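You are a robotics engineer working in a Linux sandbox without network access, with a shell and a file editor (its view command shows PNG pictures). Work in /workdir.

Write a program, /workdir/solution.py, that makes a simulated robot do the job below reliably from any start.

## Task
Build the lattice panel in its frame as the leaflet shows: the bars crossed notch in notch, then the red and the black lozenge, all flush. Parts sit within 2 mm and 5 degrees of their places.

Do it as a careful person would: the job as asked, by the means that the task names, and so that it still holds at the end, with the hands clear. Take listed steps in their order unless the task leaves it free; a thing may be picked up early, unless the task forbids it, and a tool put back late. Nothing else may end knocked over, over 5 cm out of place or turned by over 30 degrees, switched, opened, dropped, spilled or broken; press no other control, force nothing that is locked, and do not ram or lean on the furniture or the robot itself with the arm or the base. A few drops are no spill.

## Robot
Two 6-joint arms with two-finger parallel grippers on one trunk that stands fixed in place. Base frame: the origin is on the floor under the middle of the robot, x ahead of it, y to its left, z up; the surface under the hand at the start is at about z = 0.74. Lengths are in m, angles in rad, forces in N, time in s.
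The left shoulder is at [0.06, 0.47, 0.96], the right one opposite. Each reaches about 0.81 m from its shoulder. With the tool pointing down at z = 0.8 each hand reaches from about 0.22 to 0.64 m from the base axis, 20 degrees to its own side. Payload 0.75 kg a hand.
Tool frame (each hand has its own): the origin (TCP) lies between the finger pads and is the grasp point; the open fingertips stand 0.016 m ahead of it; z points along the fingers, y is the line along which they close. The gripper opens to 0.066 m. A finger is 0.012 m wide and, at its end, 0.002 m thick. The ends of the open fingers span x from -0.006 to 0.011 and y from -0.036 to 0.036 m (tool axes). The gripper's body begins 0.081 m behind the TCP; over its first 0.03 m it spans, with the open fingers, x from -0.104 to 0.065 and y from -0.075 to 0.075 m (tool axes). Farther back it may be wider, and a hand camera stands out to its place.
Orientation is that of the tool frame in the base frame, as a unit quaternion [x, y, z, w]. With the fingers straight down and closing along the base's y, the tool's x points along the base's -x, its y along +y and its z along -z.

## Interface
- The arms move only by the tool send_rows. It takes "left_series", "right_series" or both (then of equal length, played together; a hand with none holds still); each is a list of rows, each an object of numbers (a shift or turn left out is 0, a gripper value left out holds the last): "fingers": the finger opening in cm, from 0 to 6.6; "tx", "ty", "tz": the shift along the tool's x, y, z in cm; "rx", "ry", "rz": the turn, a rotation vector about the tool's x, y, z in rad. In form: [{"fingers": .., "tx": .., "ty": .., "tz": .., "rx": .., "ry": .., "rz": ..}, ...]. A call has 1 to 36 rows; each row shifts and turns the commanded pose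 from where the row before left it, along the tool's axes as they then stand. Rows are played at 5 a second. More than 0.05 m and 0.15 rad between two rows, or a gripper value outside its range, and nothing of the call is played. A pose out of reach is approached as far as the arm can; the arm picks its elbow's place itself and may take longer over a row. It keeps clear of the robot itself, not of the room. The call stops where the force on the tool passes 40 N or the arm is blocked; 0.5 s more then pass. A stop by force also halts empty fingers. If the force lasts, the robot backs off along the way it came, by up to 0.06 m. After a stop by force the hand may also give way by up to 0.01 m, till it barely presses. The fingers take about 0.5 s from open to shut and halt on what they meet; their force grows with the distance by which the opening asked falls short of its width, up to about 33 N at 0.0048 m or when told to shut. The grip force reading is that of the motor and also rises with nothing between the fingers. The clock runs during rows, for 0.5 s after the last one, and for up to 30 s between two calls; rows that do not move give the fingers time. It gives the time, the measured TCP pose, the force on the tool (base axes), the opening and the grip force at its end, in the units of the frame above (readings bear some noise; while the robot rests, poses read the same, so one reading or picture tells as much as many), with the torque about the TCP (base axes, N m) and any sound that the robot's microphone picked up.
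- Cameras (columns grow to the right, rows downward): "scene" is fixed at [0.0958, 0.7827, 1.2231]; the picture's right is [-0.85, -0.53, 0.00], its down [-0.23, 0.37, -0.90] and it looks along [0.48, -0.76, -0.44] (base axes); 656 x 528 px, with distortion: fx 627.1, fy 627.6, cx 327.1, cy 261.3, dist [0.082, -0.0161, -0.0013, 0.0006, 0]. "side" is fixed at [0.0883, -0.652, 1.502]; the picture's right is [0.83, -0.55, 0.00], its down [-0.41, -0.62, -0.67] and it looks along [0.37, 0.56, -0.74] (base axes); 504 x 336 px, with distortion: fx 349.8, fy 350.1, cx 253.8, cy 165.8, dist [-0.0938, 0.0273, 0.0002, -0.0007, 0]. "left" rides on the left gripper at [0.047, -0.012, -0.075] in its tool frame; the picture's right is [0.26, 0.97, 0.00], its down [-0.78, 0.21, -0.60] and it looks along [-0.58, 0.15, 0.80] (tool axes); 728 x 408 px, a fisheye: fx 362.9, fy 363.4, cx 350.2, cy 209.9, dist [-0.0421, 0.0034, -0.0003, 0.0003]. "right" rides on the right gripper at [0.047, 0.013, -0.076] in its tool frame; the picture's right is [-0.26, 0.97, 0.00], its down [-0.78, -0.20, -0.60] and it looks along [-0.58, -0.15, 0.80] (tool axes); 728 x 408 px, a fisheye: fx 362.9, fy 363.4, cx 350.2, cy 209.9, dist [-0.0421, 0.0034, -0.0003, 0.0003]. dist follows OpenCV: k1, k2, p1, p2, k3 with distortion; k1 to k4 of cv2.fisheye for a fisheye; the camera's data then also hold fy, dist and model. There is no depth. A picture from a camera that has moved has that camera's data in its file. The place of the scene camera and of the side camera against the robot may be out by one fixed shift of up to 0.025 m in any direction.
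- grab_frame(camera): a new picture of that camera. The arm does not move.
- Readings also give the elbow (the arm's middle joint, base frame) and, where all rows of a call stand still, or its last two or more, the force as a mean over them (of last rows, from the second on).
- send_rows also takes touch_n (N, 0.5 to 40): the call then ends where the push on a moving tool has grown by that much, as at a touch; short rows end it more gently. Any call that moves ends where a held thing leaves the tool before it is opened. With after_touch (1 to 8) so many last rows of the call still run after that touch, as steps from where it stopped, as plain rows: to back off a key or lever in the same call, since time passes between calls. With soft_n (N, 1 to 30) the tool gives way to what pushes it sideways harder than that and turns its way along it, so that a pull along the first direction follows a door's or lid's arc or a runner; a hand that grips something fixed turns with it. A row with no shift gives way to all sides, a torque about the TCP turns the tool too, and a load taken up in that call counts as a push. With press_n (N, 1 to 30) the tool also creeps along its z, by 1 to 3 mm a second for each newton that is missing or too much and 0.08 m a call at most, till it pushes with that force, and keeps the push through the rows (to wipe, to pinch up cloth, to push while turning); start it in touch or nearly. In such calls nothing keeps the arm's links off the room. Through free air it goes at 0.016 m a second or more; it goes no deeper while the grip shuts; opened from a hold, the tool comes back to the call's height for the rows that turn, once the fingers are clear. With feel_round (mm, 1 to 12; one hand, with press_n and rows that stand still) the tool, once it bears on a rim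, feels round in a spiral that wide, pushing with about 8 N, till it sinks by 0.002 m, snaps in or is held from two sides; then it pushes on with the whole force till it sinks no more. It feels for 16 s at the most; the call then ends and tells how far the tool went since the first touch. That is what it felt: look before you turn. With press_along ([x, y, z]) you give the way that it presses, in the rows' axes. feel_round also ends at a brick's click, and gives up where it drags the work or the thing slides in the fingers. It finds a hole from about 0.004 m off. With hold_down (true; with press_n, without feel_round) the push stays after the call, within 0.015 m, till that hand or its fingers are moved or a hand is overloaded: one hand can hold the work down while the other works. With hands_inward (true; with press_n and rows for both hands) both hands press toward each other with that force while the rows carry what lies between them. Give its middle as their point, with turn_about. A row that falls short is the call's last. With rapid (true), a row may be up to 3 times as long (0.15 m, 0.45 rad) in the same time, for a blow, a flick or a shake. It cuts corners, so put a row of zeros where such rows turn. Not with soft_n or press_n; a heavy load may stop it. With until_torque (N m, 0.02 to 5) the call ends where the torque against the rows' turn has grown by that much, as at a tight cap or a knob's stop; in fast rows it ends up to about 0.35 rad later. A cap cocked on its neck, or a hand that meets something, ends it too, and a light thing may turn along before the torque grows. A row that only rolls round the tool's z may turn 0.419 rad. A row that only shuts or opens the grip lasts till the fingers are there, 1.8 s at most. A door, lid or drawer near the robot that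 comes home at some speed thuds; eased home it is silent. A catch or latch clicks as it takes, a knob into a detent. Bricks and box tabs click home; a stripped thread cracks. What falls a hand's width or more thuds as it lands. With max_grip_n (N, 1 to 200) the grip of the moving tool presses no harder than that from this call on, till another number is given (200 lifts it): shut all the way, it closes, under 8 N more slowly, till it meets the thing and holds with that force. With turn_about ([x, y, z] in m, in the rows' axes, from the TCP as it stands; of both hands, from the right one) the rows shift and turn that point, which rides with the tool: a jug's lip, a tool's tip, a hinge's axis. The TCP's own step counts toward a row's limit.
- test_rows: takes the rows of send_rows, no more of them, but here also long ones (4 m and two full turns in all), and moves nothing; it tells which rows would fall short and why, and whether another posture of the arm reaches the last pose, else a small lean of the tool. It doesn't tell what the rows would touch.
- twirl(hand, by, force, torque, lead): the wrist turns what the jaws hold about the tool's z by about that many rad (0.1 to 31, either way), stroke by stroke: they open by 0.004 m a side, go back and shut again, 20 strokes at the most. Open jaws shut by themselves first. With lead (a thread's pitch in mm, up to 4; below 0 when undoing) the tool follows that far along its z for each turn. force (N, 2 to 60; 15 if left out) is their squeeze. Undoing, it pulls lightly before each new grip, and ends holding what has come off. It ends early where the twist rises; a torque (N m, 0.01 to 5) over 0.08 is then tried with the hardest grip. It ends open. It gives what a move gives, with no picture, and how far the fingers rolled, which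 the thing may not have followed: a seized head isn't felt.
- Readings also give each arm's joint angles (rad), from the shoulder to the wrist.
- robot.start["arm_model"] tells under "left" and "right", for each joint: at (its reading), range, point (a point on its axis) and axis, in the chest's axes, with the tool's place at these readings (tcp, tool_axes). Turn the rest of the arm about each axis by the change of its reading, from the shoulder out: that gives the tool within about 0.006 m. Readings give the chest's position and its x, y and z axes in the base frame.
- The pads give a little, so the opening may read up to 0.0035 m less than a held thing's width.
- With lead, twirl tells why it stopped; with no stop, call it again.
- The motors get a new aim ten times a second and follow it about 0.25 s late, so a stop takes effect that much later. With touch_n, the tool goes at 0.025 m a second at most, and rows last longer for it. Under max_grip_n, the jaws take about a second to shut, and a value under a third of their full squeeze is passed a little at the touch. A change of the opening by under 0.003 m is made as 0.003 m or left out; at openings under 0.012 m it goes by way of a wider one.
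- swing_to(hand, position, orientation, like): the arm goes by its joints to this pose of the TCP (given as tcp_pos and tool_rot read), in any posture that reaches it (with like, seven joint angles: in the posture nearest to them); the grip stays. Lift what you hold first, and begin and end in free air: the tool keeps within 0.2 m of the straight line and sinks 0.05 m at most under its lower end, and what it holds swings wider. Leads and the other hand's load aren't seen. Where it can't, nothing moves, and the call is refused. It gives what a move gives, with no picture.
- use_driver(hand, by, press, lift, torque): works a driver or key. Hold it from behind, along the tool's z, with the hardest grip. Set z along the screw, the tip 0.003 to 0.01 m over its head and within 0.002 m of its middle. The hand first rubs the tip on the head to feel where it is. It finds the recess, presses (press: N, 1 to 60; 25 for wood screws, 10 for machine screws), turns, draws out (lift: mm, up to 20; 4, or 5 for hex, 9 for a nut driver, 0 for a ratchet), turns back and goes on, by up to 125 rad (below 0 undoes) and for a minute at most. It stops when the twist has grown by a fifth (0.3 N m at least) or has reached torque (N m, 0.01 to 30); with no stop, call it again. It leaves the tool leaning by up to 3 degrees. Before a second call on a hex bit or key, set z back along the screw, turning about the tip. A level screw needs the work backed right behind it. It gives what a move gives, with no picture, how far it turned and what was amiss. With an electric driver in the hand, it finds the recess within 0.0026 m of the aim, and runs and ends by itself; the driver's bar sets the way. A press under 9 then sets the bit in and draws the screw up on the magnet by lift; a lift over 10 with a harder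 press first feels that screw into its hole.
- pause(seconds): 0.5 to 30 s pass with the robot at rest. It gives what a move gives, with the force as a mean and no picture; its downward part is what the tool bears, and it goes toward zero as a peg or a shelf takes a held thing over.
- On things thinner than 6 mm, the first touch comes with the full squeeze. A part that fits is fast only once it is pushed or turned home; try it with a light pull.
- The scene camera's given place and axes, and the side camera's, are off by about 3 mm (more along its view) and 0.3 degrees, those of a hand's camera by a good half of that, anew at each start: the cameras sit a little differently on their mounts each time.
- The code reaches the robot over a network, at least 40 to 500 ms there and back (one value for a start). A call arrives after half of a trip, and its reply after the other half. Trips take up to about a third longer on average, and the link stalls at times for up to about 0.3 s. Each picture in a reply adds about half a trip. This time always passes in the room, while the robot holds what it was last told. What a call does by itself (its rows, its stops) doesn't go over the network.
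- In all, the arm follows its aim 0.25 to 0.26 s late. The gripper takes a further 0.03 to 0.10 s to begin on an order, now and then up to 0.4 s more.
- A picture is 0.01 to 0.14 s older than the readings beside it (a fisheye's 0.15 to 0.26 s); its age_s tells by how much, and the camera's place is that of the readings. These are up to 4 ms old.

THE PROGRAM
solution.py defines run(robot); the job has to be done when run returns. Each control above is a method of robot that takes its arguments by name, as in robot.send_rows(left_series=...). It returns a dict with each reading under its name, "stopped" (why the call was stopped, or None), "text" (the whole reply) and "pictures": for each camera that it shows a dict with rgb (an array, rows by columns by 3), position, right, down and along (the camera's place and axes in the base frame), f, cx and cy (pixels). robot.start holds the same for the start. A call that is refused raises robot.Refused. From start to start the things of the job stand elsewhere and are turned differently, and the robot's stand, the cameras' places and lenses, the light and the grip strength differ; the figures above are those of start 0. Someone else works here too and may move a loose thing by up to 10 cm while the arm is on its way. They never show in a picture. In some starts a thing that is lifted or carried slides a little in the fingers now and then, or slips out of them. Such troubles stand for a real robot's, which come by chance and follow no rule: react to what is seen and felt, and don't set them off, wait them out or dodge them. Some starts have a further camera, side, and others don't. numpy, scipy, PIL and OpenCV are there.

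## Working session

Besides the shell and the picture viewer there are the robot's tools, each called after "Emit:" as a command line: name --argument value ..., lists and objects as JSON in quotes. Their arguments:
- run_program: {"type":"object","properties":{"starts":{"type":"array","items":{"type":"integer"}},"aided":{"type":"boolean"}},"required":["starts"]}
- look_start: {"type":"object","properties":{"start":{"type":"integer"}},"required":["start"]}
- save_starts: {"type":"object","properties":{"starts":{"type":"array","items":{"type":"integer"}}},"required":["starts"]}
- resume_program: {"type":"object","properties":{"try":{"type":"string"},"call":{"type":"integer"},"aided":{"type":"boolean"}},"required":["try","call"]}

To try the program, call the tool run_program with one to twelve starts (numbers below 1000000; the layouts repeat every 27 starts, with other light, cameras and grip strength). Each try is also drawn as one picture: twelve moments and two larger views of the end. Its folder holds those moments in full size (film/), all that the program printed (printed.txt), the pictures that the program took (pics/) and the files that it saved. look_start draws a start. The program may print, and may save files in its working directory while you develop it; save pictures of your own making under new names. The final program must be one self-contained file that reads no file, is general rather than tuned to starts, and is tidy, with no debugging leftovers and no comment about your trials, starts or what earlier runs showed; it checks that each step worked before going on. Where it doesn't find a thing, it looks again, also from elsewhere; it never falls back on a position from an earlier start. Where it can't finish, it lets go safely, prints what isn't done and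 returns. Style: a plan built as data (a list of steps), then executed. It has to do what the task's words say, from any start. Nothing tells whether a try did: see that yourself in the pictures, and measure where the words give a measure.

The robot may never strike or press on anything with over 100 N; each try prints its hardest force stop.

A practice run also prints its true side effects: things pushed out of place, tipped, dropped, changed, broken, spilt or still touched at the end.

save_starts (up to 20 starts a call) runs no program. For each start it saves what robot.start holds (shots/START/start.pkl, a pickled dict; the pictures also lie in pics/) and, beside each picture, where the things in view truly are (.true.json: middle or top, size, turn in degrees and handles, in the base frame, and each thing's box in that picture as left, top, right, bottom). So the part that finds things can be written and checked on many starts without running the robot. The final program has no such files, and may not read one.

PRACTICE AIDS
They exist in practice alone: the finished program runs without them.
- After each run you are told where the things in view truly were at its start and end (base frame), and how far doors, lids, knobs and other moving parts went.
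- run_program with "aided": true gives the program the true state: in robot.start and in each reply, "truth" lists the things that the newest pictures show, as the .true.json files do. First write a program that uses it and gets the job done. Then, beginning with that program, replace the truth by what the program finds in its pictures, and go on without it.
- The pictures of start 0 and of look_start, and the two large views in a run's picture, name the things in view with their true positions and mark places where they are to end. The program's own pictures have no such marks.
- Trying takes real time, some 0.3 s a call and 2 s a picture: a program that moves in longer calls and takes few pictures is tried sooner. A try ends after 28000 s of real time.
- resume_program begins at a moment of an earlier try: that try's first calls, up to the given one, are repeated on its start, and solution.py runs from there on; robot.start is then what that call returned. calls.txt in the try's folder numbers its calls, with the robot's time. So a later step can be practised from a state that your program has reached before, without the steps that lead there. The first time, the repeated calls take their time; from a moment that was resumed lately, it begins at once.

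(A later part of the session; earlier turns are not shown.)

View /workdir/v/a.png

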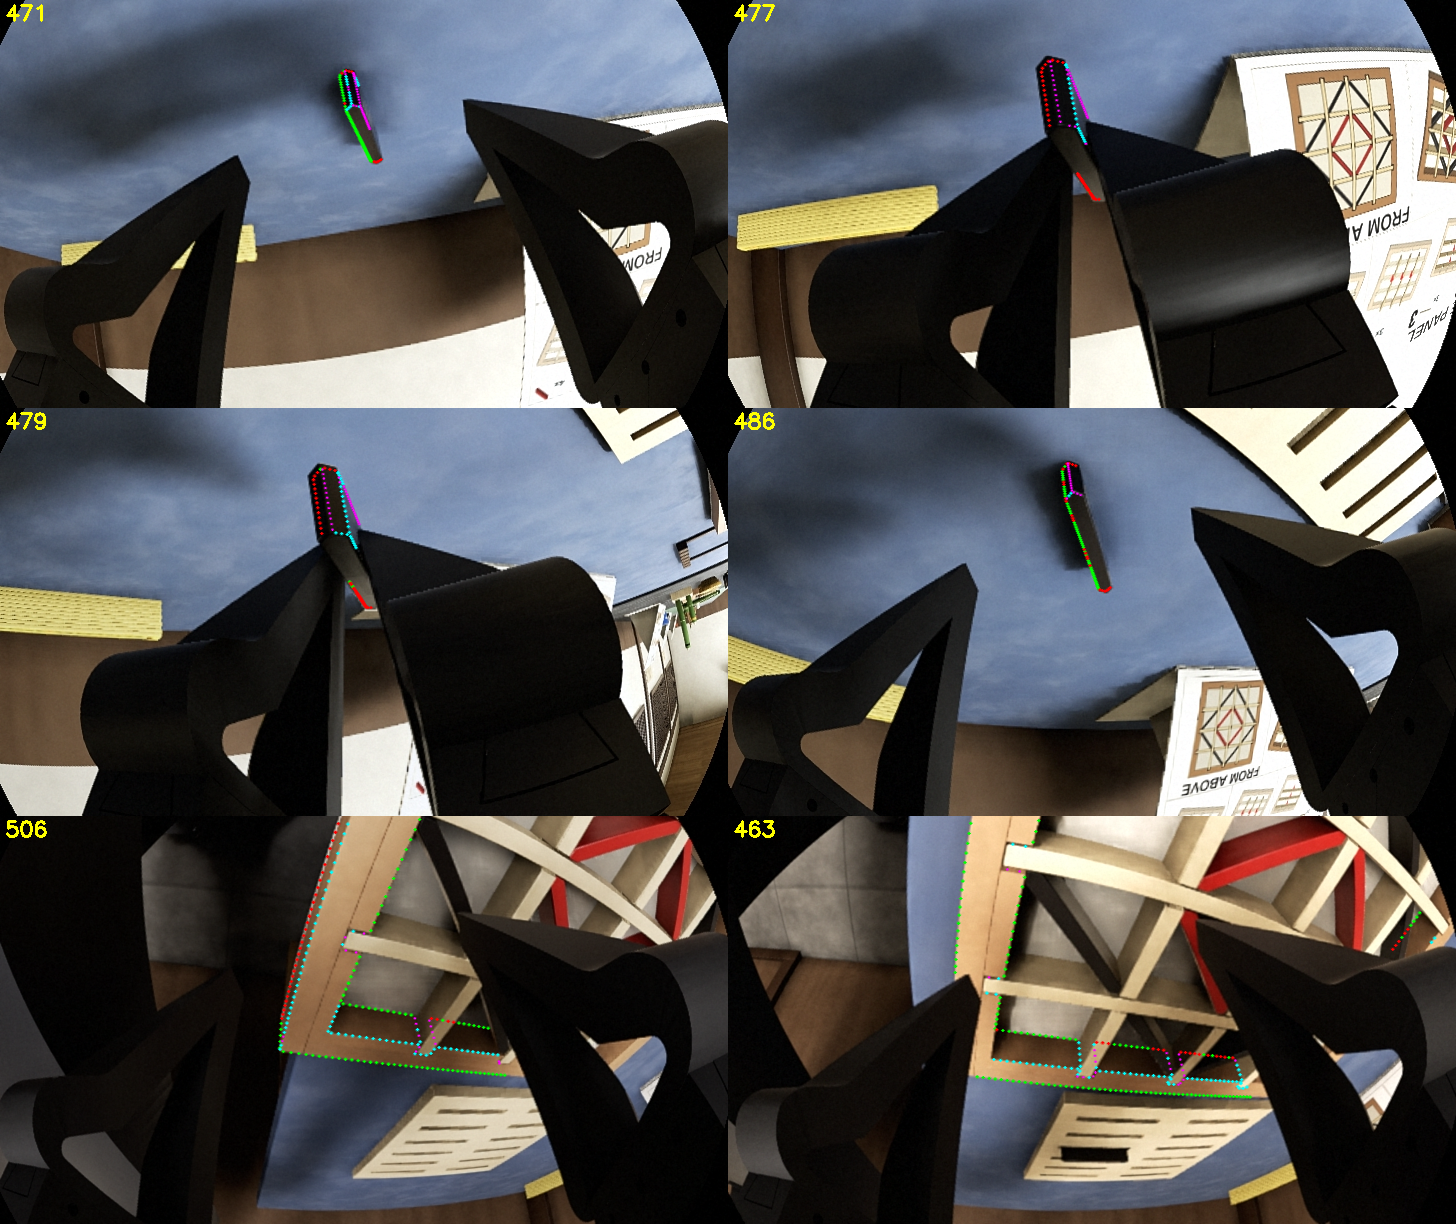

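```bash
cd /workdir; wc -l src/*; cat build.sh; cat src/a_geom.py src/b_vision.py
```

```text
  138 src/a_geom.py
  500 src/b_vision.py
  154 src/c_arm.py
  154 src/d_scene.py
  135 src/e_bench.py
  266 src/f_routes.py
  350 src/g_skills.py
  171 src/z_main.py
 1868 total
#!/bin/bash
# build.sh [main.py] : dev build;  build.sh final : tidy build
cd /workdir
if [ "$1" = final ]; then cat src/[a-z]_*.py | grep -v '# dbg$' > solution.py
elif [ -n "$1" ]; then cat src/[a-y]_*.py $1 dev/wrap.py > solution.py
else cat src/[a-z]_*.py dev/wrap.py > solution.py; fi
python3 -c "compile(open('solution.py').read(),'s','exec')"; wc -l solution.py
"""Builds the lattice panel: six notched bars, then the red and the black lozenge.

Poses are 4 x 4 matrices in the base frame. A part's x runs along it, y through its
thickness and z up; the frame's origin is the middle of its top.
"""
import copy
import functools
import itertools
from dataclasses import dataclass, field

import cv2
import numpy as np
from scipy.spatial.transform import Rotation

MM, DEG = 1e-3, np.pi / 180
X, Y, Z = np.eye(3)
HANDS = ("left", "right")

TABLE = 0.740
PANEL = TABLE + 24 * MM
PITCH = 58 * MM
FRAME_OUT, FRAME_IN = 132 * MM, 112 * MM


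# ---------------------------------------------------------------- geometry

def turn(vector):
    return cv2.Rodrigues(np.asarray(vector, float))[0]


def rotvec(matrix):
    return Rotation.from_matrix(matrix).as_rotvec()


def pose(position=(0, 0, 0), rotation=np.eye(3)):
    out = np.eye(4)
    out[:3, :3], out[:3, 3] = rotation, position
    return out


def level(x, y, z, yaw):
    return pose((x, y, z), turn(Z * yaw))


def spin(axis, angle):
    return pose(rotation=turn(axis * angle))


def inverse(m):
    return pose(-m[:3, :3].T @ m[:3, 3], m[:3, :3].T)


def carry(m, points):
    """Points given in a pose's axes, in the outer ones. An array of poses gives a set of points for each."""
    shift = m[:3, 3] if m.ndim == 2 else m[..., None, :3, 3]
    return np.asarray(points) @ np.swapaxes(m[..., :3, :3], -1, -2) + shift


def nudged(m, step):
    """Shifts a pose by step[:3] and turns it about its own origin by step[3:] (base axes)."""
    return pose(m[:3, 3] + step[:3], turn(step[3:]) @ m[:3, :3])


def gap(a, b):
    """The step that nudges b into a."""
    return np.r_[a[:3, 3] - b[:3, 3], rotvec(a[:3, :3] @ b[:3, :3].T)]


def raised(m, height):
    return pose(Z * height) @ m


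def yaw_of(m):
    return np.arctan2(m[1, 0], m[0, 0])


def wrap(angle, period=2 * np.pi):
    return (angle + period / 2) % period - period / 2


def norm(v):
    return np.linalg.norm(v, axis=-1)


def unit(v):
    return v / (norm(v)[..., None] + 1e-15)


def spread(m, shift, tilt, about=None):
    """Covariance of a step of m, given deviations along and about m's own axes."""
    axes = np.kron(np.eye(2), m[:3, :3])
    if about is not None:
        axes[:3, 3:] = np.cross(m[:3, :3].T, m[:3, 3] - about).T
    sigma = np.r_[np.ones(3) * shift * MM, np.ones(3) * tilt * DEG]
    return axes * sigma ** 2 @ axes.T


# ---------------------------------------------------------------- kinematics

UPPER_ARM, ELBOW_BEND, FOREARM, HAND_LENGTH = 0.30585, 0.196, 0.300, 0.1998
SHOULDER = {"left": np.array([0.06, 0.47, 0.96]), "right": np.array([0.06, -0.47, 0.96])}
POINTING_DOWN = spin(Y, np.pi)


def forward(hand, q):
    waist = turn(Z * q[0])
    elbow = SHOULDER[hand] + waist @ turn(Y * (q[1] + ELBOW_BEND))[:, 2] * UPPER_ARM
    forearm = waist @ turn(Y * (q[1] + q[2]))
    tool = forearm @ turn(Z * q[3]) @ turn(Y * q[4]) @ turn(Z * q[5])
    return pose(elbow + forearm[:, 2] * FOREARM + tool[:, 2] * HAND_LENGTH, tool)


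def wrist_of(hand, tool):
    return tool[..., :3, 3] - tool[..., :3, 2] * HAND_LENGTH - SHOULDER[hand]


def joints(hand, tool):
    """The joint angles for a tool pose, or for an array of them."""
    w = wrist_of(hand, tool)
    bend = np.arccos(np.clip((norm(w) ** 2 - UPPER_ARM ** 2 - FOREARM ** 2) / (2 * UPPER_ARM * FOREARM), -1, 1))
    waist = np.arctan2(w[..., 1], w[..., 0])
    lift = np.arctan2(norm(w[..., :2]), w[..., 2]) - np.arctan2(FOREARM * np.sin(bend), UPPER_ARM + FOREARM * np.cos(bend))
    (cw, sw), (cf, sf) = ((np.cos(angle)[..., None], np.sin(angle)[..., None]) for angle in (waist, lift + bend))
    x, y, z = (tool[..., k, :3] for k in range(3))
    outward, across = cw * x + sw * y, cw * y - sw * x
    under, along = cf * outward - sf * z, sf * outward + cf * z
    return np.stack([waist, lift - ELBOW_BEND, bend + ELBOW_BEND, np.arctan2(across[..., 2], under[..., 2]),
                     np.arccos(np.clip(along[..., 2], -1, 1)), np.arctan2(along[..., 1], -along[..., 0])], -1)


def hand_pose(position, yaw=0.0, lean=0.0, side=0.0):
    """Fingers down and the camera behind them; lean points them ahead, side to the left."""
    return level(*position, yaw) @ spin(X, side) @ spin(Y, -lean) @ POINTING_DOWN


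def read_pose(reading, hand):
    return pose(reading[hand + "_tcp_pos"], Rotation.from_quat(reading[hand + "_tool_rot"]).as_matrix())


# ---------------------------------------------------------------- models of the things

def box(x0, x1, y0, y1, z0, z1):
    return np.array([(x0, y0), (x1, y0), (x1, y1), (x0, y1)]) * MM, z0 * MM, z1 * MM


def all_round(prisms):
    return [(outline @ turn(Z * k * np.pi / 2)[:2, :2].T, z0, z1) for outline, z0, z1 in prisms for k in range(4)]


def planes_of(prism):
    """Eight rows (normal, offset) that bound a prism."""
    outline, z0, z1 = prism
    sides = unit(np.cross(np.c_[np.roll(outline, -1, 0) - outline, np.zeros(len(outline))], Z))
    rows = [np.r_[n, n[:2] @ p] for n, p in zip(sides, outline)] + [np.r_[Z, z1], np.r_[-Z, -z0]]
    return np.array(rows + rows[-1:] * (8 - len(rows)))


class Shape:
    """Points along the edges of a union of prisms, and the coarse blocks that hide things behind it."""

    def __init__(self, cue, size, prisms, blocks, step, cross_weight=1.0):
        self.cue, self.size = cue, np.array(size) * MM
        self.cross_weight = cross_weight    # how much edges across its length count
        self.blocks = np.array([planes_of(b) for b in blocks])
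        rows = []
        for prism in prisms:
            outline, z0, z1 = prism
            sides = planes_of(prism)[:len(outline), :3]
            for k, (a, b) in enumerate(zip(outline, np.roll(outline, -1, 0))):
                rows += self.sample(np.r_[a, z1], np.r_[b, z1], Z, sides[k], step)
                rows += self.sample(np.r_[a, z0], np.r_[b, z0], -Z, sides[k], step)
                rows += self.sample(np.r_[a, z0], np.r_[a, z1], sides[k - 1], sides[k], step)
        rows = np.array(rows)
        solids = np.array([planes_of(p) for p in prisms])
        for a, b in ((1, -1), (-1, 1)):
            beside = rows[:, 0] + 1e-4 * (a * rows[:, 2] + b * rows[:, 3])
            rows = rows[~(solids[..., :3] @ beside.T < solids[..., 3:]).all(1).any(0)]
        self.edges = rows

    @staticmethod
    def sample(a, b, face, other_face, step):
        count = max(2, int(norm(b - a) / (step * MM)))
        return [(a + (b - a) * t, unit(b - a), face, other_face) for t in (np.arange(count) + 0.5) / count]


def bar_shape():
    cuts = [-119.5, -62.3, -53.7, -4.3, 4.3, 53.7, 62.3, 119.5]
    prisms = [box(-119.5, 119.5, -4, 4, -10, 0)] + [box(a, b, -4, 4, 0, 10) for a, b in zip(cuts[::2], cuts[1::2])]
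    return Shape("bar", (239, 8, 20), prisms, [box(-119.5, 119.5, -4, 4, -10, 10)], 2.5, 4.0)


def slat_shape(cue, bevel):
    """The bevelled edges mirror the room, so a slat looks a little slimmer than it is."""
    tip, side, top = 34.5 - bevel, 3.5 - bevel, 9.5 - bevel
    prism = np.array([(-tip, 0), (-31, -side), (31, -side), (tip, 0), (31, side), (-31, side)]) * MM, -top * MM, top * MM
    return Shape(cue, (69, 7, 19), [prism], [prism], 1.3, 0.7)


def frame_shape():
    cuts = [-112, -62.6, -53.4, -4.6, 4.6, 53.4, 62.6, 120]
    rail = [box(120, 132, -120, 132, -20, 0)] + [box(112, 120, a, b, -20, 0) for a, b in zip(cuts[::2], cuts[1::2])]
    return Shape("frame", (264, 264, 20), all_round(rail), all_round([box(112, 132, -132, 132, -20, 0)]), 3.5)


def finger_outline(opening):
    """Edge points of both fingers in the tool frame, as rows of a Shape's edges."""
    a, b, c, d, e = np.array([(8.24, 0.08, 15.67), (-1.42, -0.06, 15.32), (-21.43, 5.58, -40),
                              (8.24, 1.86, 15.67), (15.48, 17.3, -20)]) * MM
    rows = np.array(Shape.sample(a, b, Z, Z, 1) + Shape.sample(b, b + 0.6 * (c - b), -X, -X, 1.5)
                    + Shape.sample(d, d + 0.8 * (e - d), Y, Y, 1.5))
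    rows[:, 0, 1] += opening / 2
    return np.concatenate([rows, rows * (1, -1, 1)])


SHAPES = {"frame": frame_shape(), "bar": bar_shape(), "red": slat_shape("red", 0.1), "black": slat_shape("black", 0.4)}
FINGER_HULLS = [
    np.array([(8.3, 0, 15.7), (8.3, 1.8, 15.7), (-1.5, 0, 15.4), (-1.5, 1.8, 15.4), (-28, 7.4, -58), (-28, 28, -58),
              (19.5, 26, -39.5), (18.3, 6, -39.5), (18, 28, -60), (19, 8, -60)]) * MM,
    np.array([(17 + 11.5 * np.cos(a), y, -52 + 11.5 * np.sin(a)) for a in np.arange(0, 6.2, 0.62) for y in (7, 29)]
             + list(itertools.product((-25, 20), (7, 29), (-60, -85)))) * MM]


# ---------------------------------------------------------------- pictures

def ramp(value, zero, one):
    return np.clip((value - zero) / (one - zero), 0, 1)


def lookup(image, pixels):
    flat = pixels.reshape(len(pixels), -1, 2).astype(np.float32)
    values = cv2.remap(image, flat[..., 0], flat[..., 1], cv2.INTER_LINEAR, borderMode=cv2.BORDER_CONSTANT)
    return values.reshape(pixels.shape[:-1] + image.shape[2:]).astype(np.float32)


def camera_pose(picture):
    u, _, vt = np.linalg.svd(np.array([picture["right"], picture["down"], picture["along"]]).T)
    return pose(picture["position"], u @ vt)


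class View:
    """A hand camera's picture, with the joint angles and the finger opening that go with it."""

    def __init__(self, hand, picture, opening, given_mount):
        self.hand, self.rgb, self.opening = hand, picture["rgb"], opening
        self.focal = np.array([picture["f"], picture["fy"]])
        self.centre = np.array([picture["cx"], picture["cy"]])
        self.distortion = np.r_[picture["dist"][::-1], 1]
        self.camera = camera_pose(picture)
        self.q = joints(hand, self.camera @ inverse(given_mount))
        self.tool = self.clear = self.cast = self.maps = None

    def calibrate(self, model):
        self.tool = model.tool(self.q)
        self.camera = self.tool @ model.mount
        self.cast, self.maps = model.cast, {}
        self.clear = np.zeros(self.rgb.shape[:2], np.uint8)
        cv2.circle(self.clear, tuple(self.centre.astype(int).tolist()), 372, 1, -1)
        for hull, side in itertools.product(FINGER_HULLS, (1, -1)):
            points = (hull + Y * self.opening / 2) * (1, side, 1)
            points = np.concatenate([(points[:, None] * t + points * (1 - t)).reshape(-1, 3) for t in (0.25, 0.5)])
            cv2.fillConvexPoly(self.clear, cv2.convexHull(self.pixels(carry(self.tool, points)).astype(np.int32)), 0)
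        self.clear = cv2.erode(self.clear, np.ones((7, 7), np.uint8), borderValue=0)
        return self

    @property
    def eye(self):
        return self.camera[:3, 3]

    def pixels(self, points):
        local = (points - self.eye) @ self.camera[:3, :3]
        radius = np.hypot(local[..., 0], local[..., 1]) + 1e-12
        angle = np.minimum(np.arctan2(radius, local[..., 2]), 1.6)
        scale = angle * np.polyval(self.distortion, angle ** 2) / radius
        return local[..., :2] * scale[..., None] * self.focal + self.centre

    def colours(self):
        """Log brightness and the red-green and green-blue log ratios, without the camera's cast."""
        logs = np.log(cv2.GaussianBlur(self.rgb.astype(np.float32), (0, 0), 0.9) + 8) - self.cast.astype(np.float32)
        return logs.max(2), logs[..., 0] - logs[..., 1], logs[..., 1] - logs[..., 2]

    def cue(self, name):
        """How much each pixel looks like the named material, from 0 to 255."""
        if not self.maps:
            light, rg, gb = self.colours()
            lit = ramp(light, np.log(32), np.log(52))
            likeness = {
                "frame": ramp(rg + gb, 0.1, 0.25) * ramp(rg, 0.9, 0.7),
                "wood": ramp(rg + gb, -0.05, 0.03),
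                "table": ramp(rg + gb, 0, -0.3) * lit,
                "red": ramp(rg, 0.45, 0.8),
                "bar": ramp(rg + gb, -0.15, -0.03) * ramp(rg, 0.25, 0.12) * ramp(light, np.log(70), np.log(150)),
                "black": ramp(light, np.log(115), np.log(70)) * ramp(rg + gb, -0.32, -0.17) * ramp(rg, 0.45, 0.25),
                "finger": ramp(light, np.log(150), np.log(40))}
            self.maps = {material: (255 * layer).astype(np.uint8) for material, layer in likeness.items()}
        return self.maps[name]

    def likeness(self, name, pixels):
        return lookup(self.cue(name), pixels) / 255

    def smoothed(self, name, width):
        """The picture with its shadows lifted and a fourth layer for the named material, blurred for edges this wide."""
        material = self.clear * (76 + 0.7 * self.cue("wood" if name in ("bar", "frame") else name).astype(np.float32))
        layers = np.dstack([15.9 * np.sqrt(self.rgb, dtype=np.float32), material])
        return cv2.GaussianBlur(layers, (0, 0), 0.5 * width).round().astype(np.uint8)


def hidden(eye, points, scenery):
    """Which points lie behind the blocks of the (shape, pose) pairs."""
    out = np.zeros(len(points), bool)
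    for shape, place in scenery:
        back = inverse(place)
        start, end = carry(back, points), carry(back, eye)
        normals, offsets = shape.blocks[..., :3], shape.blocks[..., 3:] - 0.05 * MM
        room, rate = offsets - normals @ start.T, normals @ (end - start).T + 1e-12
        reach = room / rate
        out |= (np.where(rate < 0, reach, 0).max(1).clip(0) < np.where(rate > 0, reach, 1).min(1)).any(0)
    return out


# ---------------------------------------------------------------- fitting models to pictures

@dataclass
class Fit:
    pose: np.ndarray
    information: np.ndarray = field(default_factory=lambda: np.zeros((6, 6)))
    seen: float = 0.0       # the share of the outline that is in view
    support: float = 0.0    # the share of that which lies on an edge of the right colour
    detail: float = 0.0     # the same share among all its edges in view, inner ones too


def visible_edges(view, shape, place, scenery):
    """The edge points that the view can show, their tangents, outward directions, and which are outline."""
    points = carry(place, shape.edges[:, 0])
    tangent, face, other_face = (shape.edges[:, k] @ place[:3, :3].T for k in (1, 2, 3))
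    sight = unit(view.eye - points)
    facing = np.array([(sight * face).sum(1), (sight * other_face).sum(1)])
    outward = unit(np.cross(tangent, sight))
    outward *= np.sign((outward * (face + other_face)).sum(1))[:, None]
    keep = (facing.max(0) > 0) & (np.abs((tangent * sight).sum(1)) < 0.97)
< truncated lines 358-364 >
...p.abs(facing).min(0) > 0.07)
    keep &= lookup(view.clear, view.pixels(points)) > 0.5
    keep[keep] = ~hidden(view.eye, points[keep], scenery)
    return points[keep], tangent[keep], outward[keep], rim[keep], (rim & keep).sum() / whole


def edge_normals(view, points, tangent, outward):
    """Where edge points lie in the picture, and the directions there that lead outward across their edges."""
    at = view.pixels(points)
    normal = unit(view.pixels(points + 1e-4 * tangent) - at)[:, ::-1] * (-1, 1)
    return at, normal * np.sign(((view.pixels(points + 1e-4 * outward) - at) * normal).sum(1))[:, None]


def find_edges(view, cue, points, tangent, outward, rim, radius):
    """Searches across each edge point; gives the pixels found, the normals there and which are good."""
    at, normal = edge_normals(view, points, tangent, outward)
    along = normal[:, ::-1] * (-1, 1)
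    offsets = np.arange(-radius - 3, radius + 3.1, 0.5)
    line = at[:, None] + normal[:, None] * offsets[:, None]
    material = view.likeness("wood" if cue in ("bar", "frame") and radius <= 3 else cue, line)
    rows = np.arange(len(at))
    if radius > 3:
        drop = cv2.filter2D(material, -1, np.r_[np.ones(6), 0, -np.ones(6)][None] / 6)[:, 6:-6]
        best = (drop - 0.25 * np.abs(offsets[6:-6]) / radius).argmax(1)
        return line[rows, best + 6], normal, rim & (drop[rows, best] > 0.3)
    colour = np.mean([lookup(view.rgb, line + k * along[:, None]) for k in (-1, 0, 1)], 0)
    contrast = norm(np.roll(colour, -2, 1) - np.roll(colour, 2, 1))
    best = contrast[:, 6:-6].argmax(1) + 6
    before, peak, after = (contrast[rows, best + k] for k in (-1, 0, 1))
    shift = offsets[best] + 0.25 * np.clip((before - after) / (before - 2 * peak + after - 1e-6), -2, 2)
    least = np.minimum(14, 5 + 0.06 * norm(colour[rows, best]))
    good = (peak > least) & (peak >= before) & (peak >= after) & (material[rows, best - 5] > 0.3)
    return at + normal * shift[:, None], normal, good


def refine(view, place, guess, covariance, points, found, normal, scale):
    """Robust Gauss-Newton steps that bring the points onto the edges found for them."""
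    local, prior = carry(inverse(place), points), np.linalg.inv(covariance)
    for k in range(5):
        points = carry(place, local)
        at = view.pixels(points)
        miss = ((at - found) * normal).sum(1)
        slope = np.stack([((view.pixels(points + 1e-5 * axis) - at) * normal).sum(1) for axis in (X, Y, Z)], 1) / 1e-5
        jacobian = np.c_[slope, np.cross(points - place[:3, 3], slope)]
        sigma = max(0.6, scale / (1.5 + k))
        weight = 0.25 / (sigma * (1 + (miss / sigma) ** 2)) ** 2
        information = jacobian.T * weight @ jacobian
        place = nudged(place, -np.linalg.solve(information + prior, jacobian.T @ (weight * miss) + prior @ gap(place, guess)))
    return place, information, miss


def fit(view, shape, guess, covariance, scenery=(), radii=(12, 6, 3, 2), start=None):
    """Moves a shape from the guess onto its edges in the picture."""
    place = guess if start is None else start
    for radius in radii:
        points, tangent, outward, rim, seen = visible_edges(view, shape, place, scenery)
        if rim.sum() < 12:
            return Fit(guess)
        found, normal, good = find_edges(view, shape.cue, points, tangent, outward, rim, radius)
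        place, information, miss = refine(view, place, guess, covariance, points[good], found[good], normal[good], radius)
    near = np.abs(miss) < np.maximum(1.2, 0.55 * MM * view.focal[0] / norm(points[good] - view.eye))
    return Fit(place, information, seen, (rim[good] & near).sum() / rim.sum(), near.sum() / len(points))


def edge_scores(views, shape, place, steps, scenery, width):
    """How well the views show the shape's edges, from 0 to 1, after each of these small steps from the place."""
    total, count = np.zeros(len(steps)), 8
    for view in views:
        points, tangent, outward, rim, _ = visible_edges(view, shape, place, scenery)
        if len(points):
            at, normal = edge_normals(view, points, tangent, outward)
            slope = np.stack([view.pixels(points + 1e-4 * axis) - at for axis in (X, Y, Z)], 2) / 1e-4
            jacobian = np.dstack([slope, np.cross((points - place[:3, 3])[:, None], slope)]).astype(np.float32)
            at = at.astype(np.float32) + np.tensordot(steps.astype(np.float32), jacobian, (1, 2))
            across = (width * normal).astype(np.float32)
            inside, outside = (lookup(view.smoothed(shape.cue, width), at + side) for side in (-across, across))
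            contrast = np.square(inside - outside) @ np.float32((1, 1, 1, 0))
            weight = np.where(np.abs(tangent @ place[:3, 0]) < 0.5, shape.cross_weight, 1.0)
            total += (contrast / (contrast + 500) * np.maximum(inside[..., 3], outside[..., 3] * ~rim)) @ weight / 255
            count += weight.sum()
    return total / count


DRAWS = np.r_[np.zeros((1, 6)), np.random.default_rng(0).normal(size=(900, 6))]


def search(views, shape, guess, covariance, scenery=(), widths=(4, 2.5, 2.5, 1.5, 1.5)):
    """The pose near the guess that the views bear out best, and its score."""
    place, doubt, prior = guess, covariance, np.linalg.inv(covariance)
    for width in widths:
        steps = DRAWS @ np.linalg.cholesky(doubt).T
        away = steps + gap(place, guess)
        scores = edge_scores(views, shape, place, steps, scenery, width) - 0.004 * (away @ prior * away).sum(1)
        best = steps[np.argsort(-scores)[:25]]
        place, doubt = nudged(place, best[0]), 1.5 * (best - best[0]).T @ (best - best[0]) / 25 + 0.03 * doubt
    return place, edge_scores(views, shape, place, DRAWS[:1], scenery, 1.5)[0]


def notch_contrast(views, place):
    """How clearly the views show the edges of a bar's notches where this pose puts them."""
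    contrast = []
    for view in views:
        points, tangent, _, _, _ = visible_edges(view, SHAPES["bar"], place, ())
        points = points[(np.abs(tangent @ place[:3, 0]) < 0.5) & (np.abs(carry(inverse(place), points)[:, 0]) < 0.1)]
        if len(points):
            line = lookup(view.rgb, view.pixels(points[:, None] + np.linspace(-3, 3, 13)[:, None] * MM * place[:3, 0]))
            contrast += list(norm(line[:, 3:] - line[:, :-3]).max(1))
    return np.mean(contrast) if contrast else 0.0


def fit_fingers(view, mount):
    """The tool's pose in the camera's frame, from the fingers' outline."""
    view.camera = np.eye(4)
    place = guess = inverse(mount)
    edges = finger_outline(view.opening)
    for radius in (16, 8, 3, 2):
        points, tangent, outward = carry(place, edges[:, 0]), edges[:, 1] @ place[:3, :3].T, edges[:, 2] @ place[:3, :3].T
        found, normal, good = find_edges(view, "finger", points, tangent, outward, np.ones(len(points), bool), radius)
        place, information, _ = refine(view, place, guess, spread(guess, 2, 0.3, np.zeros(3)),
                                       points[good], found[good], normal[good], radius)
    return Fit(place, information)


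# ---------------------------------------------------------------- searching the table

CELL = 2 * MM


class Ground:
    """A grid over a stretch of the table, onto which pictures are laid out."""

    def __init__(self, x0, x1, y0, y1):
        self.origin = np.array([x0, y0])
        self.points = np.stack(np.meshgrid(np.arange(x0, x1, CELL), np.arange(y0, y1, CELL), indexing="ij"), -1)

    @classmethod
    def around(cls, place, half):
        x, y = place[:2, 3]
        return cls(x - half, x + half, y - half, y + half)

    def at_height(self, height):
        return np.dstack([self.points, np.full(self.points.shape[:2], height)])

    def cells(self, points):
        """Column and row of the points in a map over this grid."""
        return (points[..., 1::-1] - self.origin[::-1]) / CELL

    def bare(self, views):
        """How plainly the best view shows the table itself at each spot."""
        points, best = self.at_height(TABLE), 0
        for view in views:
            at = view.pixels(points)
            best = np.maximum(best, lookup(view.clear, at) * view.likeness("table", at))
        return best

    def average(self, views, cue, height):
        """The cue's mean over the views at this height, and how well each spot is seen."""
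        points = self.at_height(height)
        total = weights = 0
        for view in views:
            at, sight = view.pixels(points), view.eye - points
            weight = lookup(view.clear, at) * ramp(sight[..., 2] / norm(sight), 0.4, 0.85) * ramp(norm(sight), 0.75, 0.4)
            total, weights = total + weight * view.likeness(cue, at), weights + weight
        return total / (weights + 1e-6), np.minimum(weights * 4, 1)

    def matches(self, views, shape, height, yaws, count, within=np.inf):
        """The best level poses of a shape that lie apart from each other, each with a score up to 1."""
        mean, known = self.average(views, shape.cue, height)
        evidence = ((mean - 0.5) * known).astype(np.float32)
        score, yaw_at, out = np.full(evidence.shape, -1.0), np.zeros(evidence.shape), []
        for yaw in yaws:
            kernel = template(shape, yaw)
            match = cv2.filter2D(evidence, -1, kernel, borderType=cv2.BORDER_CONSTANT) + kernel.sum() / 2
            score, yaw_at = np.maximum(match, score), np.where(match > score, yaw, yaw_at)
        score[norm(self.points - self.points.mean((0, 1))) > within] = -1
        for _ in range(count):
            at = np.unravel_index(score.argmax(), score.shape)
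            place = level(*self.points[at], height, yaw_at[at])
            out.append((float(score[at]), place))
            local = np.abs((self.points - place[:2, 3]) @ place[:2, :2])
            score[(local < shape.size[:2] / 2 + (10 * MM, 15 * MM)).all(-1)] = -1
        return out


def template(shape, yaw):
    """A kernel that favours the shape's material inside its outline and none around it."""
    half = shape.size[:2] / 2
    ticks = np.arange(-int(norm(half + 16 * MM) / CELL), int(norm(half + 16 * MM) / CELL) + 1) * CELL
    local = np.stack(np.meshgrid(ticks, ticks, indexing="ij"), -1) @ turn(Z * yaw)[:2, :2]
    outside = (np.abs(local) - half).max(-1)
    if shape.cue == "frame":
        outside = np.maximum(outside, FRAME_IN - FRAME_OUT - outside)
    core = ramp(outside, 1 * MM, -1 * MM)
    around = ramp(np.abs(outside - 12 * MM), 4 * MM, 2 * MM)
    ends = around * (np.abs(local[..., 1]) < half[1]) * (shape.cue == "black")
    return (core / core.sum() - around / around.sum() - 0.8 * ends / max(ends.sum(), 1)).astype(np.float32)


# ---------------------------------------------------------------- calibration

@dataclass
class ArmModel:
    """What turns joint readings into the true poses of a hand and its camera."""
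    hand: str
    mount: np.ndarray
    offsets: np.ndarray = field(default_factory=lambda: np.zeros(9))
    cast: np.ndarray = field(default_factory=lambda: np.zeros(3))

    def tool(self, q):
        return pose(self.offsets[6:]) @ forward(self.hand, q + self.offsets[:6])

    def joints(self, tool):
        return joints(self.hand, pose(-self.offsets[6:]) @ tool) - self.offsets[:6]


def camera_spread(view, place, shift, tilt):
    """How a thing's pose seems to vary because the camera's pose is uncertain."""
    return spread(place, shift, tilt, view.eye)


def whitener(information, slack):
    return np.linalg.inv(np.linalg.cholesky(np.linalg.inv(information + 1e-3 * np.eye(6)) + slack))


def solve_arms(given, frame, sightings, finger_fits):
    """Joint offsets, camera mounts and the frame's pose that best explain the sightings."""
    prior = np.r_[np.array([15, 15, 20, 30, 30, 45]) * 1e-3, np.ones(3) * 1.5 * MM, np.ones(3) * 2 * MM, np.ones(3) * 0.3 * DEG]

    def unpack(v):
        models = {}
        for hand, own in zip(HANDS, v[3:].reshape(2, -1) * prior):
            models[hand] = ArmModel(hand, nudged(given[hand].mount, own[9:]), own[:9], given[hand].cast)
        return models, nudged(frame, np.array([v[0], v[1], 0, 0, 0, v[2]]) * 0.03)

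    def misses(v):
        models, place = unpack(v)
        out = [v]
        for view, camera, found, white in sightings:
            model = models[view.hand]
            out.append(white @ gap(camera @ inverse(model.tool(view.q) @ model.mount) @ place, found))
        for hand, found, white in finger_fits:
            out.append(white @ gap(inverse(models[hand].mount), found))
        return np.concatenate(out)

    v = np.zeros(33)
    for scale in (1e3, 30, 10, 4, 3, 3):
        miss = misses(v)
        weight = np.r_[np.ones(33), np.repeat(1 / (1 + (norm(miss[33:].reshape(-1, 6)) / scale) ** 2), 6)]
        jacobian = np.array([misses(v + 1e-4 * step) - miss for step in np.eye(33)]).T / 1e-4
        v -= np.linalg.solve(jacobian.T * weight @ jacobian, jacobian.T @ (weight * miss))
    return unpack(v)


def colour_cast(views):
    """A camera's tint, as log gains of red, green and blue, judged by the table's blue."""
    samples = []
    for view in views:
        light, rg, gb = view.colours()
        blue = (rg + gb < -0.15) & (light > np.log(80)) & (view.clear > 0)
        samples.append(np.c_[rg[blue], gb[blue]][::20])
    rg, gb = np.median(np.concatenate(samples), 0)
    return np.array([rg + 0.11, 0, -gb - 0.20]).clip(-0.12, 0.12)


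def find_frame(views):
    return Ground(0.2, 0.85, -0.35, 0.45).matches(views, SHAPES["frame"], PANEL, np.arange(-45, 45, 3) * DEG, 1)[0]


def calibrate(views, given):
    """Calibrates both arms on their pictures of the frame; gives their models and the frame's pose."""
    finger_fits = []
    for view in views:
        found = fit_fingers(view.calibrate(given[view.hand]), given[view.hand].mount)
        finger_fits.append((view.hand, found.pose, whitener(found.information, spread(found.pose, 1.0, 0.5))))
        view.calibrate(given[view.hand])
    shape, frame = SHAPES["frame"], find_frame(views)[1]
    for shift, tilt, radii in ((8, 2.5, (24, 24, 12, 12, 6, 3, 2)), (4, 1.5, (20, 12, 6, 3, 2)), (2, 0.7, (10, 5, 3, 2))):
        sightings = []
        for view in views:
            start = frame
            if shift > 5:
                yaws = yaw_of(frame) + np.arange(-6, 7, 2) * DEG
                start = Ground.around(frame, 0.2).matches([view], shape, PANEL, yaws, 1, 0.045)[0][1]
            found = fit(view, shape, frame, camera_spread(view, frame, shift, tilt), radii=radii, start=start)
            if found.seen > 0.25 and found.support > 0.65:
                slack = camera_spread(view, frame, 0.5, 0.15) + spread(frame, 0.05, 0.02)
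                sightings.append((view, view.camera, found.pose, whitener(found.information, slack)))
        models, frame = solve_arms(given, frame, sightings, finger_fits)
        for view in views:
            view.calibrate(models[view.hand])
    return models, frame, sightings
```

```bash
cd /workdir; cat src/c_arm.py
```

```text
# ---------------------------------------------------------------- moving the arms

JOINT_RANGE = np.array([[-3.03, -1.7, 0.38, -3.0, 0.1, -3.03], [3.03, 1.222, 3.05, 3.0, 2.18, 3.03]])
JOINT_MARGIN = np.array([0.05, 0.035, 0.05, 0.1, 0.04, 0.11])
REACH, FULL_REACH = 0.5945, 0.6025
STIFFNESS = np.array([43, 265, 227, 10.5, 37, 10.4])    # of the joints, in N m / rad
OPEN = 66 * MM
TIP = np.array([3.4, 0, 15.5]) * MM


class Trouble(Exception):
    """A step did not go as it should; the robot looks again and has another go."""


def within_reach(hand, tool, reach=REACH):
    """The pose itself, or the nearest one towards the shoulder that the wrist gets to."""
    w = wrist_of(hand, tool)
    level_reach = np.sqrt(reach ** 2 - w[2] ** 2)
    return pose(np.r_[w[:2] * min(0, level_reach / norm(w[:2]) - 1), 0]) @ tool


def between(a, b, count):
    step = gap(b, a)
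    return [nudged(a, step * k / count) for k in range(1, count + 1)]


class Arm:
    """One arm. Its joints sag and stick, so every command leads the wanted angle by that much."""

    def __init__(self, robot, hand):
        self.robot, self.hand = robot, hand
        self.take(robot.start)
        self.aim = read_pose(robot.start, hand)
        self.given_mount = inverse(self.aim) @ camera_pose(robot.start["pictures"][hand])
        self.model = ArmModel(hand, self.given_mount)
        self.lead_error = np.zeros((2, 6))
        self.held = None    # the Part in the fingers, with its place in the tool's axes

    def take(self, reading):
        self.q = joints(self.hand, read_pose(reading, self.hand))
        self.opening = reading[self.hand + "_grip_width"]
        self.stopped = reading["stopped"] or ("out of reach" if "out of reach" in reading["text"] else None)

    @property
    def tool(self):
        return self.model.tool(self.q)

    def effort(self, tools, spare=1.0):
        """How awkward each of these tool poses is for the arm; infinite where it is out of reach.

        Plans keep the whole margin to the arm's limits to spare, so that carrying them out may use some of it.
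        """
        q, stretch = self.model.joints(tools), norm(wrist_of(self.hand, tools))
        low, high = JOINT_RANGE + np.outer((spare, -spare), JOINT_MARGIN)
        within = (stretch < FULL_REACH - spare * (FULL_REACH - REACH)) & ((q > low) & (q < high)).all(-1)
        cost = (ramp(stretch, REACH - 0.025, REACH) ** 2 + 0.4 * ramp(q[..., 1], 1.12, 1.19) ** 2
                + 2 * ramp(q[..., 4], 0.6, 0.14) ** 2 + ramp(np.abs(q[..., 3]), 1.0, 2.5) + (q[..., 5] / 3) ** 4
                + 0.4 * ramp(tools[..., 1, 1], 0.3, -1))
        return np.where(within, cost, np.inf)

    def look(self):
        picture = self.robot.grab_frame(camera=self.hand)["pictures"][self.hand]
        view = View(self.hand, picture, self.opening, self.given_mount).calibrate(self.model)
        self.q = view.q
        return view

    def leads(self, q):
        """The command's lead on each joint while its angle falls, and while it rises."""
        upper, fore = np.sin(q[1] + ELBOW_BEND), np.sin(q[1] + q[2])
        middle = np.array([0, -1 - 17 * upper - 9 * fore, -6.5, 0, 0, 0])
        half = np.array([2.4, 11.5 + 7.5 * upper - 3 * fore, 6, 2.2, 3.5, 2.5])
        return np.array([middle - half, middle + half]) * 1e-3 + self.lead_error

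    def jump(self, target):
        """Swings by the joints to a pose, which also sets the commanded pose anew."""
        q = self.model.joints(target)
        self.aim = forward(self.hand, q + self.leads(q).mean(0))
        self.take(self.robot.swing_to(hand=self.hand, position=self.aim[:3, 3].tolist(),
                                      orientation=Rotation.from_matrix(self.aim[:3, :3]).as_quat().tolist()))

    def rows_to(self, q):
        """The rows that take the command on to these joint angles, rounded so that the robot plays them exactly."""
        aim = forward(self.hand, q)
        change, rows = gap(aim, self.aim), []
        for stage in between(self.aim, aim, 1 + int(max(norm(change[:3]) / 0.048, norm(change[3:]) / 0.143))):
            step = inverse(self.aim) @ stage
            shift, rotation = (step[:3, 3] * 100).round(2), rotvec(step[:3, :3]).round(3)
            self.aim = self.aim @ pose(shift / 100, turn(rotation))
            rows.append(dict(zip(("tx", "ty", "tz", "rx", "ry", "rz"), np.r_[shift, rotation].tolist())))
        return rows

    def follow(self, path, fingers=None, free=False):
        """Runs through true tool poses, one a row. In free air, it learns the leads from where it ends."""
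        first = q = self.q
        lead = joints(self.hand, self.aim) - q
        rows = []
        for target in path:
            wanted = self.model.joints(within_reach(self.hand, target, FULL_REACH)).clip(*JOINT_RANGE)
            lead = np.clip(lead + 12 * (wanted - q), *self.leads(wanted))
            before, q = q, wanted
            rows += self.rows_to(q + lead)
        self.send(rows + [{}], fingers)
        if free:
            for j in np.flatnonzero((np.abs(self.q - first) > 3e-3) & (np.abs(q - before) > 1e-4) & (np.abs(q - self.q) < 0.015)):
                edge = int(q[j] > before[j])
                self.lead_error[edge, j] += 0.12 * (lead[j] + q[j] - self.q[j] - self.leads(q)[edge, j])
        note("follow", hand=self.hand, first=first, before=before, wanted=q, lead=lead, got=self.q, edges=self.leads(q), free=free, n=len(rows), target=path[-1], tool=self.tool)  # dbg

    def send(self, rows, fingers=None):
        if fingers is not None:
            rows[0]["fingers"] = fingers * 100
        for k in range(0, len(rows), 36):
            self.take(self.robot.send_rows(**{self.hand + "_series": rows[k:k + 36]}))
            if self.stopped:
                self.aim = forward(self.hand, self.q)
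                raise Trouble(f"the {self.hand} arm was stopped: {self.stopped}")

    def push(self, *forces):
        """Makes the fingertips push from where they are, with one force a row."""
        low, high = self.leads(self.q)
        tips = np.array([carry(forward(self.hand, self.q + step), TIP) for step in 1e-4 * np.eye(7, 6)])
        rows = []
        for force in forces:
            give = (tips[:6] - tips[6]) / 1e-4 @ force / STIFFNESS
            rows += self.rows_to(self.q + give + low + (high - low) * ramp(give, -2e-3, 2e-3))
        self.send(rows)

    def stir(self, down, sideways, first):
        """Bears down while a side force goes round from its first direction, so that a part finds its way."""
        angles = np.arctan2(first[1], first[0]) + np.r_[0, np.linspace(0, 2 * np.pi, 9)]
        self.push(*[sideways * turn(Z * angle) @ X - down * Z for angle in angles], -down * Z)

    def set_fingers(self, opening):
        self.send([{}], opening)

    def glide(self, target, step=8 * MM, fingers=None, free=True):
        """A short straight move that slows down towards its end."""
        start = self.tool
        change = gap(target, start)
        count = 1 + int(1.5 * max(norm(change[:3]), norm(change[3:]) * 0.12) / step)
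        self.follow([nudged(start, change * np.sin(np.pi / 2 * k / count)) for k in range(1, count + 1)], fingers, free)

    def route(self, start, target):
        """Poses from start to target: the wrist on a straight line, the hand turning as its joints allow."""
        qa, qb = self.model.joints(start), self.model.joints(target)
        span = max(norm(target[:3, 3] - start[:3, 3]) / 0.042, np.abs(qb - qa).max() / 0.14, norm(gap(target, start)[3:]) / 0.13)
        count = 2 + int(span * 1.15)
        pace = np.minimum(np.minimum(np.arange(count) + 0.7, np.arange(count)[::-1] + 0.3), 2)
        path = []
        for t in np.cumsum(pace) / pace.sum():
            rotation = self.model.tool(qa + (qb - qa) * t)[:3, :3]
            path.append(within_reach(self.hand, pose(start[:3, 3] + (target[:3, 3] - start[:3, 3]) * t, rotation)))
        return path[:-1] + [target]
```

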